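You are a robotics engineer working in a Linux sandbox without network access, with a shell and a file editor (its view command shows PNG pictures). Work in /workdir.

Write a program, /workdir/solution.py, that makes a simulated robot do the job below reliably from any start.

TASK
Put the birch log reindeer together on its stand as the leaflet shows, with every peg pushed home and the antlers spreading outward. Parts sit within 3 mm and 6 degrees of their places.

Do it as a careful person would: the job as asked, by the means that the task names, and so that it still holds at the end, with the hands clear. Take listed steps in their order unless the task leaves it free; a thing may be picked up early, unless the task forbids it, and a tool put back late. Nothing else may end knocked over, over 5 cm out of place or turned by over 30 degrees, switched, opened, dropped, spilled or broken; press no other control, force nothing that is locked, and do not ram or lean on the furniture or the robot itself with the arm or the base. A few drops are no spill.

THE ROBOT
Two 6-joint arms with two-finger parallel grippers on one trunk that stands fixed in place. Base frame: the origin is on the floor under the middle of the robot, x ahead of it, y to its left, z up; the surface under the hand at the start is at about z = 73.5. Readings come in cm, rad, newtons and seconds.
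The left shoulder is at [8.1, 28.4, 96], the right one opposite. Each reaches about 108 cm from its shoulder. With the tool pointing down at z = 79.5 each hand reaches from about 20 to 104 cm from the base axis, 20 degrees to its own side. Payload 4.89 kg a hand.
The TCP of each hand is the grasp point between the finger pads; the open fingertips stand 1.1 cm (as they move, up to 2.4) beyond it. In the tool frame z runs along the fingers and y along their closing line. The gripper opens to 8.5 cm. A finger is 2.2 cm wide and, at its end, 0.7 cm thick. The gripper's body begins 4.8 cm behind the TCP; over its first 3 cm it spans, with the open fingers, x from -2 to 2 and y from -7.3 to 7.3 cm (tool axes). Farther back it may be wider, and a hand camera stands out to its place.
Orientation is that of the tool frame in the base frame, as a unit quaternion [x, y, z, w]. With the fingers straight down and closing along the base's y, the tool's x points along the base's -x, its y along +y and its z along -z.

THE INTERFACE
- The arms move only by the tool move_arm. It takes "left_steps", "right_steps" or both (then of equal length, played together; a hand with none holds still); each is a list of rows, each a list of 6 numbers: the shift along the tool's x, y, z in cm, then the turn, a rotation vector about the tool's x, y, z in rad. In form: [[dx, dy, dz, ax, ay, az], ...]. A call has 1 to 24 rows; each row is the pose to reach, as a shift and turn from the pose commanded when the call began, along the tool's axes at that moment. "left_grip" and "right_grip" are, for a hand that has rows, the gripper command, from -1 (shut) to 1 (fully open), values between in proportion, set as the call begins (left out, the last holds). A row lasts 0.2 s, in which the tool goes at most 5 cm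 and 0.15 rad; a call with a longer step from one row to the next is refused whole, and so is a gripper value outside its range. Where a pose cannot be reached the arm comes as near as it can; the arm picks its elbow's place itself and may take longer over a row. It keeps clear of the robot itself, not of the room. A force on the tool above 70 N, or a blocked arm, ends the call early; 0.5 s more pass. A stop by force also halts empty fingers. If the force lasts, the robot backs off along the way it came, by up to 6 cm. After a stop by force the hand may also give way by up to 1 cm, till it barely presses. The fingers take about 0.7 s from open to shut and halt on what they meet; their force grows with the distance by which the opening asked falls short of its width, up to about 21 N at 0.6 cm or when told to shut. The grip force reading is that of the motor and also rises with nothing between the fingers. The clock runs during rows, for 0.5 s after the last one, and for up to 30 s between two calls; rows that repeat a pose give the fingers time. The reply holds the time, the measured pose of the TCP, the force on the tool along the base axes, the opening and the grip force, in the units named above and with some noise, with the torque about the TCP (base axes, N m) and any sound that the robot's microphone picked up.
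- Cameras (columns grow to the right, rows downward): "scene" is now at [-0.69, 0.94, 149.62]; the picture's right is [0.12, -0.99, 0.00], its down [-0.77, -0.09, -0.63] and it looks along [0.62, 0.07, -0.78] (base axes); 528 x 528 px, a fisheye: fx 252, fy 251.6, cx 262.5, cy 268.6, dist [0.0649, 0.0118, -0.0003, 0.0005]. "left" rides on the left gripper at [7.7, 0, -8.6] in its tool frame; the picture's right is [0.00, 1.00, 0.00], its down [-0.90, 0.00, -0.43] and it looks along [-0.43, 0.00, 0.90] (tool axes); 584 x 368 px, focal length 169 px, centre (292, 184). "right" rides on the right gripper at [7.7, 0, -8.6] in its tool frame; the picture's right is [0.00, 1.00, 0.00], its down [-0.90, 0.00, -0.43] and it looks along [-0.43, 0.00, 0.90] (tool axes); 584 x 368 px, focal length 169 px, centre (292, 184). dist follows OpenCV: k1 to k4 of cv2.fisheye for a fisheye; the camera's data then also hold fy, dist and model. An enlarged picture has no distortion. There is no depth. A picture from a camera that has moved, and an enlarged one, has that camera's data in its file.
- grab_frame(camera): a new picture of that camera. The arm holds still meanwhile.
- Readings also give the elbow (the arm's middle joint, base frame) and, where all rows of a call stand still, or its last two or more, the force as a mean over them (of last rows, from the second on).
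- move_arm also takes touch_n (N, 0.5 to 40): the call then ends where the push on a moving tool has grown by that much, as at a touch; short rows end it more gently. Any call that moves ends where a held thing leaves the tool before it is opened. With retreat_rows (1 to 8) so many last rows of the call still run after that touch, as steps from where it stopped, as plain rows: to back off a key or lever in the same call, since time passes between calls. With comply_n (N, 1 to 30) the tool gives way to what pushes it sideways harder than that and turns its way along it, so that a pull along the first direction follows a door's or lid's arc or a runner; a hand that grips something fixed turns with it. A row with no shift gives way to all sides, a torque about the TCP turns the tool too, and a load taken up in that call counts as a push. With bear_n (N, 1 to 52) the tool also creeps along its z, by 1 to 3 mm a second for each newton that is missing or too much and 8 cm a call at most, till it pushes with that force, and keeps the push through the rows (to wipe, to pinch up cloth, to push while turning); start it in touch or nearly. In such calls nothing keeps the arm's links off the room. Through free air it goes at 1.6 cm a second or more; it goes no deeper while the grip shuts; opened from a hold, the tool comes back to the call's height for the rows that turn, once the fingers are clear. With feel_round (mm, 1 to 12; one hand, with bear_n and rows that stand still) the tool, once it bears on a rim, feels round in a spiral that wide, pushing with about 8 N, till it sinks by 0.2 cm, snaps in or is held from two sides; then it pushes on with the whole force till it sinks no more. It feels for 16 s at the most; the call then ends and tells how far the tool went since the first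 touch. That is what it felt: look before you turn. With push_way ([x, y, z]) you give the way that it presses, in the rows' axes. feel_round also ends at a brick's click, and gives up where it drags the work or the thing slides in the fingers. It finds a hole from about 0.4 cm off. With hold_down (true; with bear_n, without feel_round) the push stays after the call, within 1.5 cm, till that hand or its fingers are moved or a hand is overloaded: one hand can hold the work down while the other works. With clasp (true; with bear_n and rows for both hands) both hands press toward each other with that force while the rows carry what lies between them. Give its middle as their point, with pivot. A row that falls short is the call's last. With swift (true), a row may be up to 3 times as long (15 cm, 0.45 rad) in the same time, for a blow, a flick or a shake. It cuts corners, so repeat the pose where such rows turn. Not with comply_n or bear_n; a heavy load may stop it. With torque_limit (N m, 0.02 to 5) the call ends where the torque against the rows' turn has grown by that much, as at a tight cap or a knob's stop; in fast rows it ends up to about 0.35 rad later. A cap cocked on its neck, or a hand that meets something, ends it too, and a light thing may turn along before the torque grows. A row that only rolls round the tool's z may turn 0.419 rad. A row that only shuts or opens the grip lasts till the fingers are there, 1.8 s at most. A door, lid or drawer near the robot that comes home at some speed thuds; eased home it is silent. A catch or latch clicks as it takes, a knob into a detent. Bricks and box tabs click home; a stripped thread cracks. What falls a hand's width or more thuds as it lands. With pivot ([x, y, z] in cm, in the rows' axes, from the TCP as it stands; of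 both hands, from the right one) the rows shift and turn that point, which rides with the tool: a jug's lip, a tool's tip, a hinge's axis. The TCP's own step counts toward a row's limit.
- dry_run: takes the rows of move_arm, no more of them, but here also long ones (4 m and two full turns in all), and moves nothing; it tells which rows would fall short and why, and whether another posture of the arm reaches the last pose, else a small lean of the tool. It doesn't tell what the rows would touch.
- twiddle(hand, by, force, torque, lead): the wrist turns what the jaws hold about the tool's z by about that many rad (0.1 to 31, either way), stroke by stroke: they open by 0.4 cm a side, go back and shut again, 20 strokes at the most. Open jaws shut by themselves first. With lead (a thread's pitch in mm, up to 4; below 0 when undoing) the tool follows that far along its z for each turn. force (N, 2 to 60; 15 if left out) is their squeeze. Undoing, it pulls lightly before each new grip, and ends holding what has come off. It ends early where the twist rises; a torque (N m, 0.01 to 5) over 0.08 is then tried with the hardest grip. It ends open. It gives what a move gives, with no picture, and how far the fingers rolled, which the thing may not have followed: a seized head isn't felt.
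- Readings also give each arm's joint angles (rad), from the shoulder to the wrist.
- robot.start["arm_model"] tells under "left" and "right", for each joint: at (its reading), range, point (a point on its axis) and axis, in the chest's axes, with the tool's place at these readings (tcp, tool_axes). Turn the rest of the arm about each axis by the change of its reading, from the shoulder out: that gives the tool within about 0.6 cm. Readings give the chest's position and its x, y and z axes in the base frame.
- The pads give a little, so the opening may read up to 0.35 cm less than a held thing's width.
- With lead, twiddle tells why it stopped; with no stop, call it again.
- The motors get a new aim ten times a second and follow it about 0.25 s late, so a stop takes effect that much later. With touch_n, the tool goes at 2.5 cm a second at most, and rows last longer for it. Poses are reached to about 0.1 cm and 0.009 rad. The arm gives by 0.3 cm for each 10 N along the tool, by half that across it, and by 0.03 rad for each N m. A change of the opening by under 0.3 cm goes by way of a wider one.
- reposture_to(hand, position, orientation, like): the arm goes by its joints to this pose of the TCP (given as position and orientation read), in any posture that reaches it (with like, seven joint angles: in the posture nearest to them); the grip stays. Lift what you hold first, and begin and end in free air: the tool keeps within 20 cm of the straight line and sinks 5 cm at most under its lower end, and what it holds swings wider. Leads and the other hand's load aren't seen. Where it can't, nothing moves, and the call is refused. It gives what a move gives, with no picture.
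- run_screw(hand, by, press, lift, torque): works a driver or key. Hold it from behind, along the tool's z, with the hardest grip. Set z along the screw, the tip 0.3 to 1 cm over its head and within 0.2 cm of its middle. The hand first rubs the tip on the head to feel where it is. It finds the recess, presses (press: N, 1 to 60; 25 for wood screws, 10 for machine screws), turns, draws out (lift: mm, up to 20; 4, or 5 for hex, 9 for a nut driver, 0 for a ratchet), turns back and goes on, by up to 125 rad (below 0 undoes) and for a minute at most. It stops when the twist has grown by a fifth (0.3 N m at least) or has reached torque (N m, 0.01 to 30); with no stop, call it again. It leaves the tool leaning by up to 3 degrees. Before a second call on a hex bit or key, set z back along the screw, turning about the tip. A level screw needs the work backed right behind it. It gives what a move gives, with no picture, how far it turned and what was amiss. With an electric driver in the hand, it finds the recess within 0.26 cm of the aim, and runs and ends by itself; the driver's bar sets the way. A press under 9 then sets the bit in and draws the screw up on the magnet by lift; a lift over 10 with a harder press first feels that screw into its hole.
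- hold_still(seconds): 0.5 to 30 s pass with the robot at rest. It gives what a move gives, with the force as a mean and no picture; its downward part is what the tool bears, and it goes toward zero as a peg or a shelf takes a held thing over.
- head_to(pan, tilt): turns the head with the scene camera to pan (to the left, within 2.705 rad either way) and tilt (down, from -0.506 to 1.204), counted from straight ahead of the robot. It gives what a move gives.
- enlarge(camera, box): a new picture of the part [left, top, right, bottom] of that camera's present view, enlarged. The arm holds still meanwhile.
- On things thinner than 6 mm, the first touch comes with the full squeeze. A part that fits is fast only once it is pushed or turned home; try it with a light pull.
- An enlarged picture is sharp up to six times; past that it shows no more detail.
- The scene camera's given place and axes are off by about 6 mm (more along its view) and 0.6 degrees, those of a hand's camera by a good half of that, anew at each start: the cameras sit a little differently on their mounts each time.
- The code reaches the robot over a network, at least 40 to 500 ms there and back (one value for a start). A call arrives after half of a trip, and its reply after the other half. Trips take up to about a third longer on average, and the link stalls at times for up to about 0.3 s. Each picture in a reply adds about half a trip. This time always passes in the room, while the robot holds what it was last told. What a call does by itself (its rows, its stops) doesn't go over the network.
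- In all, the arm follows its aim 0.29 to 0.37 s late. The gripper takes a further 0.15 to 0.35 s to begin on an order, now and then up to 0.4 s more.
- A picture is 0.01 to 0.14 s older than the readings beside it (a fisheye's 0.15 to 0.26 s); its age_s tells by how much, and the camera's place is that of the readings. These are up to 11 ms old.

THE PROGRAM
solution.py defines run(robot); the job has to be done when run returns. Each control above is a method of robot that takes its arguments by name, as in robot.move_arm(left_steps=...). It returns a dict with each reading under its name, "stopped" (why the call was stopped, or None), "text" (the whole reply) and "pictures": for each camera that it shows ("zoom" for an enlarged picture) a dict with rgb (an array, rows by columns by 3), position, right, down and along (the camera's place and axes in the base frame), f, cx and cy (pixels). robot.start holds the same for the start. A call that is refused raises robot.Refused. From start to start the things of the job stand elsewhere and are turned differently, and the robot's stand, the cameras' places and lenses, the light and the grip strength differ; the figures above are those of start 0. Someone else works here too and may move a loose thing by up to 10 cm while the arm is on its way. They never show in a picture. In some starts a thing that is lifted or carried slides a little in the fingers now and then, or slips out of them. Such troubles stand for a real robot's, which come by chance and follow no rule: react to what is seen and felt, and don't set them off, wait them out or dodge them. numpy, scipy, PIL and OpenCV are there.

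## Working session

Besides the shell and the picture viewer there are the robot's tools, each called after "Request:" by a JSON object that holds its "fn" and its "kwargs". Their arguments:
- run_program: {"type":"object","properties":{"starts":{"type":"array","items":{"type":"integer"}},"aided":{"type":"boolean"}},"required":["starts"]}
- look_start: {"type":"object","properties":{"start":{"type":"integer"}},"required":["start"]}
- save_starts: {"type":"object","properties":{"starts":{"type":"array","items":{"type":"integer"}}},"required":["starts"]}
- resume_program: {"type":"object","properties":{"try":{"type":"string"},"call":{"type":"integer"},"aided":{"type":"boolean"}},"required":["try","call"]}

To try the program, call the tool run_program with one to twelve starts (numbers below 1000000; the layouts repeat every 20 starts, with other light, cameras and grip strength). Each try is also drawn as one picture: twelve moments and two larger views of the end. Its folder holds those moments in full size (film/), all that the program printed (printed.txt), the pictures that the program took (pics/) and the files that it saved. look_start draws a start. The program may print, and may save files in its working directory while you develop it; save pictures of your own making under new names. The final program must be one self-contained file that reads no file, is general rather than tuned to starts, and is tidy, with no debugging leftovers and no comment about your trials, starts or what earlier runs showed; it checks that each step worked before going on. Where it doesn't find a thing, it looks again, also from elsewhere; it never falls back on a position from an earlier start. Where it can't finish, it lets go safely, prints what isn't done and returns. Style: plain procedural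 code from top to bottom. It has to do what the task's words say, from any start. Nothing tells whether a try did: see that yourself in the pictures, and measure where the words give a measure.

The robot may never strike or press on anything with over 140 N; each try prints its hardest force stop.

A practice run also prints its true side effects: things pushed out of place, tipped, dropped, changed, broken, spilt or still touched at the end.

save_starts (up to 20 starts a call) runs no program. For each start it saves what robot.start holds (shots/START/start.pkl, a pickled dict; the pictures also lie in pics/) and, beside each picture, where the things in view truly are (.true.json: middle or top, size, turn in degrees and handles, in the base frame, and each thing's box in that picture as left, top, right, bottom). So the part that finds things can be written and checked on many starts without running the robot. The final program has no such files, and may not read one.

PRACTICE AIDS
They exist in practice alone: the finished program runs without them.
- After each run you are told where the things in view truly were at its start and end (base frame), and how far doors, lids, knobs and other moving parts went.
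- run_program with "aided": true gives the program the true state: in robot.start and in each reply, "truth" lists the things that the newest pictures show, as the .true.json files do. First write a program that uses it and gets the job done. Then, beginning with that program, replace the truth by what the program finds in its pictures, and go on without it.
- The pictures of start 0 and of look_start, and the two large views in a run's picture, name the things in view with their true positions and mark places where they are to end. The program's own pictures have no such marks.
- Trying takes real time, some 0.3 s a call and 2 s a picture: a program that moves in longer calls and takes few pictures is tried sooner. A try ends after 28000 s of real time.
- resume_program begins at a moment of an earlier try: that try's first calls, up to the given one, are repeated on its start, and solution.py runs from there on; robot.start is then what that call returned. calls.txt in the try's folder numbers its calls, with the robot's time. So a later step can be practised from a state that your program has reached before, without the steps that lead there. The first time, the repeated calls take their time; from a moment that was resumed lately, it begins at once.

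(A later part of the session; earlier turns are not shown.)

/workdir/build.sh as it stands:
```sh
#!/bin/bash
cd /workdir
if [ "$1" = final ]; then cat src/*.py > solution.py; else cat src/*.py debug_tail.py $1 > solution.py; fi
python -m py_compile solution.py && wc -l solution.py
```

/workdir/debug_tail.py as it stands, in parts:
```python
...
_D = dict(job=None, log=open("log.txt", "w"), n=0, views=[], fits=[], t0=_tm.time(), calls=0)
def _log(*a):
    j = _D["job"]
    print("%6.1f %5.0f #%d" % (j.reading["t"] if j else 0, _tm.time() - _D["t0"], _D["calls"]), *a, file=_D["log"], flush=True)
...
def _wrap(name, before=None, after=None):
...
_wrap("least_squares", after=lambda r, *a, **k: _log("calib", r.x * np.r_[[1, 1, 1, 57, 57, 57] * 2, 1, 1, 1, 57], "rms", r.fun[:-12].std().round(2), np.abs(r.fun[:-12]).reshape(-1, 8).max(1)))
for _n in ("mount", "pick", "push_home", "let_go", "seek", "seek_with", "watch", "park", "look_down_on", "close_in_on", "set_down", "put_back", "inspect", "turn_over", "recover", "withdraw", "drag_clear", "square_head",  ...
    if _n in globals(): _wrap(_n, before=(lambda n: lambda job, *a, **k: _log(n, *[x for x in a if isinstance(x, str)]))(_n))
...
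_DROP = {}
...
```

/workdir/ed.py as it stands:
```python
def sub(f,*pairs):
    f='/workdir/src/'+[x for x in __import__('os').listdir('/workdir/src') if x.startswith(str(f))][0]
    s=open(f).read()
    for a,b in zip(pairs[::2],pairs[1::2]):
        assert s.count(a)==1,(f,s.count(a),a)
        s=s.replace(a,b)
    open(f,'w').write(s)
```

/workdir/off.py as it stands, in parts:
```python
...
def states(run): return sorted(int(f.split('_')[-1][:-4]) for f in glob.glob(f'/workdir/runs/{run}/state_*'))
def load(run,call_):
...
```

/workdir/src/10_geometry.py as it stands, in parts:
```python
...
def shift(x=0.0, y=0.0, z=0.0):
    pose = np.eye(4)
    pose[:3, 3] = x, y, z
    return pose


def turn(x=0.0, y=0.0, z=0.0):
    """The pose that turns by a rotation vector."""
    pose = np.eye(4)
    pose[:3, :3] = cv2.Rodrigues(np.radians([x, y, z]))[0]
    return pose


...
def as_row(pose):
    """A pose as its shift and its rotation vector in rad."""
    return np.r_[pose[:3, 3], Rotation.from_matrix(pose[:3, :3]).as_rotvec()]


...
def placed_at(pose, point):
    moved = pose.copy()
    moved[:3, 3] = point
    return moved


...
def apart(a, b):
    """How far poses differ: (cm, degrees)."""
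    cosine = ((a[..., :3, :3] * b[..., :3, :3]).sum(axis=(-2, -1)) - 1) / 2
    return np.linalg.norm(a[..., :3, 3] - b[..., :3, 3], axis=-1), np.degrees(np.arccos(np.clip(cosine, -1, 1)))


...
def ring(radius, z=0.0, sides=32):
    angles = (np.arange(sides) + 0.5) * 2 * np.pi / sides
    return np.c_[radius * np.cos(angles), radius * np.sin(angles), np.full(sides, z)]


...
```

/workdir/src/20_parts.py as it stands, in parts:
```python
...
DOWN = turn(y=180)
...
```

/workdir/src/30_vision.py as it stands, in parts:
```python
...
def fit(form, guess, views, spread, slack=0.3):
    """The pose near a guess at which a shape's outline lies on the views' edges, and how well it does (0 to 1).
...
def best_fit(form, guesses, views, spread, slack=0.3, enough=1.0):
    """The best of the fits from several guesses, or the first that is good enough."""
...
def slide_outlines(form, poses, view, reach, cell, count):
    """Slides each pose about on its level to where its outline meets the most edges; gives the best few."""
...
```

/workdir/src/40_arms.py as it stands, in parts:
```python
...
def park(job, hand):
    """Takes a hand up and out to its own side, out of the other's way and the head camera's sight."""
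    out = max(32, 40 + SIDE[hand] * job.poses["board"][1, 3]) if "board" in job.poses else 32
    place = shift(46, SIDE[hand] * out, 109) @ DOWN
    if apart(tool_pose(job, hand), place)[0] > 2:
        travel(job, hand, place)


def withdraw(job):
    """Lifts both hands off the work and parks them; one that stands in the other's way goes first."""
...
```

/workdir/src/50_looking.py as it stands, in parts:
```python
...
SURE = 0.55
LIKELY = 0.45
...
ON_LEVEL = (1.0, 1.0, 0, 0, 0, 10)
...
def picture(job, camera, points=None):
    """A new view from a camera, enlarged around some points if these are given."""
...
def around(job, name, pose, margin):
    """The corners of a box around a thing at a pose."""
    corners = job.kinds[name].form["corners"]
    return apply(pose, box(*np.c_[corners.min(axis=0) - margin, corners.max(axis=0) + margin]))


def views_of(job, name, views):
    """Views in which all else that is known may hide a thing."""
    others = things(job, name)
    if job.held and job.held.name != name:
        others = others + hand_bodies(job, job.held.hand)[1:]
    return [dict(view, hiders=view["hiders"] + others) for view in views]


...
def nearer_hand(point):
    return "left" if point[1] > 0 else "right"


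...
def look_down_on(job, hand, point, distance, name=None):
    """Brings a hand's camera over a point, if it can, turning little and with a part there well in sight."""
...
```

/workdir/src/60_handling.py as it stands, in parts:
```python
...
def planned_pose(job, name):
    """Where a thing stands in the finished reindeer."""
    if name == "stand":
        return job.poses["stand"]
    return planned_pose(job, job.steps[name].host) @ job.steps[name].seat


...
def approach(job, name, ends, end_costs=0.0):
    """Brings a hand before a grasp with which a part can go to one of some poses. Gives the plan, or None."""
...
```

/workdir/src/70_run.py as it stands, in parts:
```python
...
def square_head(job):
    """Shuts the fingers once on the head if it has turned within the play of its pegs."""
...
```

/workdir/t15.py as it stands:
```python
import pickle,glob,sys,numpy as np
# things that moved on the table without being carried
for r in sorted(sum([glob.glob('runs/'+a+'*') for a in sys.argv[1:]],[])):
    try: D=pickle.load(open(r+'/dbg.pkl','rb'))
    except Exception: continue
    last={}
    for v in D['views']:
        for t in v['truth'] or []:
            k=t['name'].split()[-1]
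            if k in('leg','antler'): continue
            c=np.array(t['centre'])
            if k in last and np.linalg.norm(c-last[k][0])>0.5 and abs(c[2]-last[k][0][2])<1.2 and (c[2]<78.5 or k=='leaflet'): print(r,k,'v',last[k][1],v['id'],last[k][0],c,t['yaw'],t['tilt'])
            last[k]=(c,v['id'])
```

```bash
cd /workdir && python t15.py 00 01 020 021 2>&1 | head -30; python - <<'EOF'
import pickle,glob,numpy as np
for r in sorted(glob.glob('/workdir/runs/0*')):
    try: D=pickle.load(open(r+'/dbg.pkl','rb'))
    except Exception: continue
    S={(tuple(t['centre']),t['yaw'],t['tilt']) for v in D['views'] for t in (v.get('truth') or []) if 'stand' in t['name']}
    if len(S)>1: print(r[-11:],S)
EOF
python -c "
import json;d=json.load(open('/workdir/shots/0/pics/000_scene.true.json'));print([ (k,v) for k,v in d.items() if k!='things']);[print(t) for t in d['things'] if 'stand' in t['name'] or 'board' in t['name'] or 'body' in t['name']]"
```

```text
/011_start0 {((42.5, 10.0, 75.4), -90.0, 0), ((42.6, 10.0, 75.4), -90.0, 0)}
/011_start5 {((47.6, 5.0, 75.4), -90.0, 0), ((47.5, 5.0, 75.4), -90.0, 0)}
/021_start0 {((42.5, 10.0, 75.4), -90.0, 0), ((42.6, 10.0, 75.4), -90.0, 0)}
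/021_start1 {((42.5, 0.0, 75.4), -90.0, 0), ((42.6, 0.0, 75.4), -90.0, 0)}
022_start10 {((42.5, 10.0, 75.4), -90.0, 0), ((42.6, 10.0, 75.4), -90.0, 0)}
/022_start2 {((47.5, -5.0, 75.4), -90.0, 0), ((47.6, -5.0, 75.4), -90.0, 0)}
/022_start3 {((47.5, -5.0, 75.4), -90.0, 0), ((47.6, -5.0, 75.4), -90.0, 0)}
/022_start4 {((42.6, 5.0, 75.4), -90.0, 0), ((42.5, 5.0, 75.4), -90.0, 0)}
/022_start6 {((42.6, 5.0, 75.4), -90.0, 0), ((42.5, 5.0, 75.4), -90.0, 0)}
/022_start7 {((42.5, 10.0, 75.4), -90.0, 0), ((42.6, 10.0, 75.4), -90.0, 0)}
/022_start9 {((42.5, 0.0, 75.4), -90.0, 0), ((42.6, 0.0, 75.4), -90.0, 0)}
023_start21 {((42.5, 0.0, 75.4), -90.0, 0), ((42.6, 0.0, 75.4), -90.0, 0)}
023_start22 {((47.5, -5.0, 75.4), -90.0, 0), ((47.6, -5.0, 75.4), -90.0, 0)}
023_start24 {((42.6, 5.0, 75.4), -90.0, 0), ((42.5, 5.0, 75.4), -90.0, 0)}
023_start25 {((47.6, 5.0, 75.4), -90.0, 0), ((47.5, 5.0, 75.4), -90.0, 0)}
023_start27 {((42.5, 10.0, 75.4), -90.0, 0), ((42.6, 10.0, 75.4), -90.0, 0), ((42.5, 9.9, 75.4), -90.0, 0)}
023_start28 {((42.6, 5.0, 75.4), -90.0, 0), ((42.5, 5.0, 75.4), -90.0, 0)}
023_start29 {((42.5, 0.0, 75.4), -90.0, 0), ((42.6, 0.0, 75.4), -90.0, 0)}
023_start30 {((42.5, 10.0, 75.4), -90.0, 0), ((42.6, 10.0, 75.4), -90.0, 0)}
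023_start31 {((47.5, -5.0, 75.4), -90.0, 0), ((47.6, -5.0, 75.4), -90.0, 0)}
024_start34 {((42.5, 0.0, 75.4), -90.0, 0), ((42.6, 0.0, 75.4), -90.0, 0)}
024_start35 {((42.5, -5.0, 75.4), -90.0, 0), ((42.6, -5.0, 75.4), -90.0, 0), ((42.6, -4.9, 75.4), -90.0, 0)}
024_start36 {((47.6, 5.0, 75.4), -90.0, 0), ((47.5, 5.0, 75.4), -90.0, 0)}
024_start38 {((47.5, -5.0, 75.4), -90.0, 0), ((47.6, -5.0, 75.4), -90.0, 0), ((47.5, -5.0, 75.4), -89.0, 0)}
024_start42 {((47.5, -5.0, 75.4), -90.0, 0), ((47.6, -5.0, 75.4), -90.0, 0)}
029_start39 {((42.5, 0.0, 75.4), -90.0, 0), ((42.6, 0.0, 75.4), -90.0, 0)}
[('time_s', 0.0)]
{'name': 'birch log body', 'centre': [55.6, 41.9, 77.4], 'size': [13.2, 5.4, 6.1], 'yaw': 66.0, 'tilt': 0, 'foot_top_z': [74.4, 80.5], 'box': [161, 254, 193, 282]}
{'name': 'oval log stand', 'centre': [42.5, 10.0, 75.4], 'size': [17.9, 11.2, 2.0], 'yaw': -90.0, 'tilt': 0, 'foot_top_z': [74.4, 76.4], 'box': [225, 292, 277, 323]}
{'name': 'reindeer project board', 'centre': [49.3, 10.0, 75.6], 'size': [88.0, 57.5, 4.3], 'yaw': -90.0, 'tilt': 0, 'foot_top_z': [73.5, 77.8], 'box': [120, 233, 387, 380]}
```

```bash
cd /workdir && cat > /tmp/e6.py <<'EOF'
from ed import sub
sub(50,'''        job.poses.clear()
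''','''        job.poses, job.head_error = {}, np.eye(4)
''')
sub(60,'''    if pushed is None:
        guesses, spread = [planned, job.poses[host]], (0.15, 0.15, 0, 1, 1, 3)
''','''    if host == "stand":
        guesses, spread = [planned], (0.15, 0.15, 0, 0, 0, 0)
    elif pushed is None:
        guesses, spread = [planned, job.poses[host]], (0.15, 0.15, 0, 1, 1, 3)
''','''    if score < SURE:
        return None
    job.poses[name] = pose
    return view
''','''    if score < (LIKELY if name in job.fallen else SURE):
        return None
    job.poses[name] = pose
    return view
''','''def find_loose_parts(job):''','''def follow_stand(job):
    """Looks whether the stand is still in its place. If it has been moved, what is mounted has gone with it."""
    form, last = job.kinds["stand"].form, job.poses["stand"]
    views = views_of(job, "stand", [picture(job, "scene", around(job, "stand", last, 10))])
    guesses = slide_outlines(form, [last @ turn(z=angle) for angle in range(-30, 31, 5)], views[0], 12, 0.4, 3)
    pose, score = best_fit(form, [last] + guesses, views, ON_LEVEL, 0.5, SURE)
    distance, twist = apart(pose, last)
    if score < LIKELY or distance < 0.6 and twist < 4:
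        return
    hand = nearer_hand(pose[:3, 3])
    if look_down_on(job, hand, pose[:3, 3], 26.0):
        pose, score = fit(form, pose, [picture(job, hand, around(job, "stand", pose, 2))], ON_LEVEL, 0.5)
        if score >= LIKELY:
            job.poses["stand"] = pose
            job.poses.update({name: planned_pose(job, name) for name in job.mounted})
        park(job, hand)


def find_loose_parts(job):''')
sub(70,'''        withdraw(job)
        find_loose_parts(job)
''','''        withdraw(job)
        follow_stand(job)
        find_loose_parts(job)
''','''    """Frees the hands after a setback and sees where the loose parts are now."""''','''    """Frees the hands after a setback and sees where the stand and the loose parts are now."""''')
EOF
PYTHONPATH=/workdir python /tmp/e6.py
cat > drop.py <<'EOF'
_DROP.update(leg=0.12, body=0.3, neck=0.4, head=0.3, antler=0.45, nose=0.5)
_D["cap"] = 3600
def _rng(job): return _D.setdefault("rng", np.random.default_rng(int(abs(job.robot.start["left_position"][0] * 1e3 + job.robot.start["right_position"][1] * 1e5))))
def _misplace(r, job):
    if _rng(job).random() < 0.25:
        d = _rng(job).uniform(2, 7) * ring(1)[_rng(job).integers(32)]
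        job.poses["stand"] = shift(*d) @ job.poses["stand"] @ turn(z=_rng(job).uniform(-8, 8)); _log("!! STAND MISPLACED", d)
_wrap("survey", after=_misplace)
def _twist(r, job, name):
    if len(job.mounted) == 10 and not _D.get("twisted") and _rng(job).random() < 0.7:
        _D["twisted"] = 1; keep = planned_pose; a = _rng(job).choice([-5, 5]); _log("!! TWIST", a)
        globals()["planned_pose"] = lambda job, n: placed_at(turn(z=a) @ keep(job, n), keep(job, n)[:3, 3]) if n == "head" and _D.pop("once", 0) else keep(job, n)
        _D["once"] = 1
        def once(job, n):
            globals()["planned_pose"] = keep
            return turn(z=a) @ keep(job, n)
        globals()["planned_pose"] = once
        square_head(job)
        globals()["planned_pose"] = keep
_wrap("tick_off", after=_twist)
EOF
sed -i '/globals()\["planned_pose"\] = lambda/d; /_D\["once"\] = 1/d' drop.py
sed -i 's/"drag_clear", "square_head", /"drag_clear", "square_head", "follow_stand", /' debug_tail.py
cat > t19h.py <<'EOF'
exec(open('/workdir/off.py').read())
for run in ['023_start21','023_start23','023_start27','023_start31']:
    job=load(run,states(run)[-1]); D=pickle.load(open(f'/workdir/runs/{run}/dbg.pkl','rb')); job.poses=D['views'][-1]['poses']; job.mounted=list(job.steps)
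    t=time.time(); sq=placed_at(planned_pose(job,'head'),job.poses['head'][:3,3]); job.poses['head']=sq
    p=approach(job,'head',sq[None]); print(run,p and (p.hand,as_row(p.grasp@DOWN),p.wide,p.cost),time.time()-t)
EOF
python t19h.py; ./build.sh drop.py
```

```text
023_start21 ('left', array([-0.686,  0.   ,  2.637,  0.   , -0.262,  0.   ]), np.float64(6.2), np.float64(2.167019060000197)) 0.6281366348266602
023_start23 ('right', array([-1.8  ,  0.   ,  2.832,  0.   , -0.   ,  0.   ]), np.float64(6.2), np.float64(2.6570375051744994)) 0.8168485164642334
023_start27 ('left', array([-0.686,  0.   ,  2.637,  0.   , -0.262,  0.   ]), np.float64(6.2), np.float64(2.247794896068001)) 0.5920619964599609
023_start31 ('right', array([-1.2  ,  0.   ,  2.832,  0.   , -0.   ,  0.   ]), np.float64(6.2), np.float64(2.3175302458011484)) 0.9646227359771729
1962 solution.py
```

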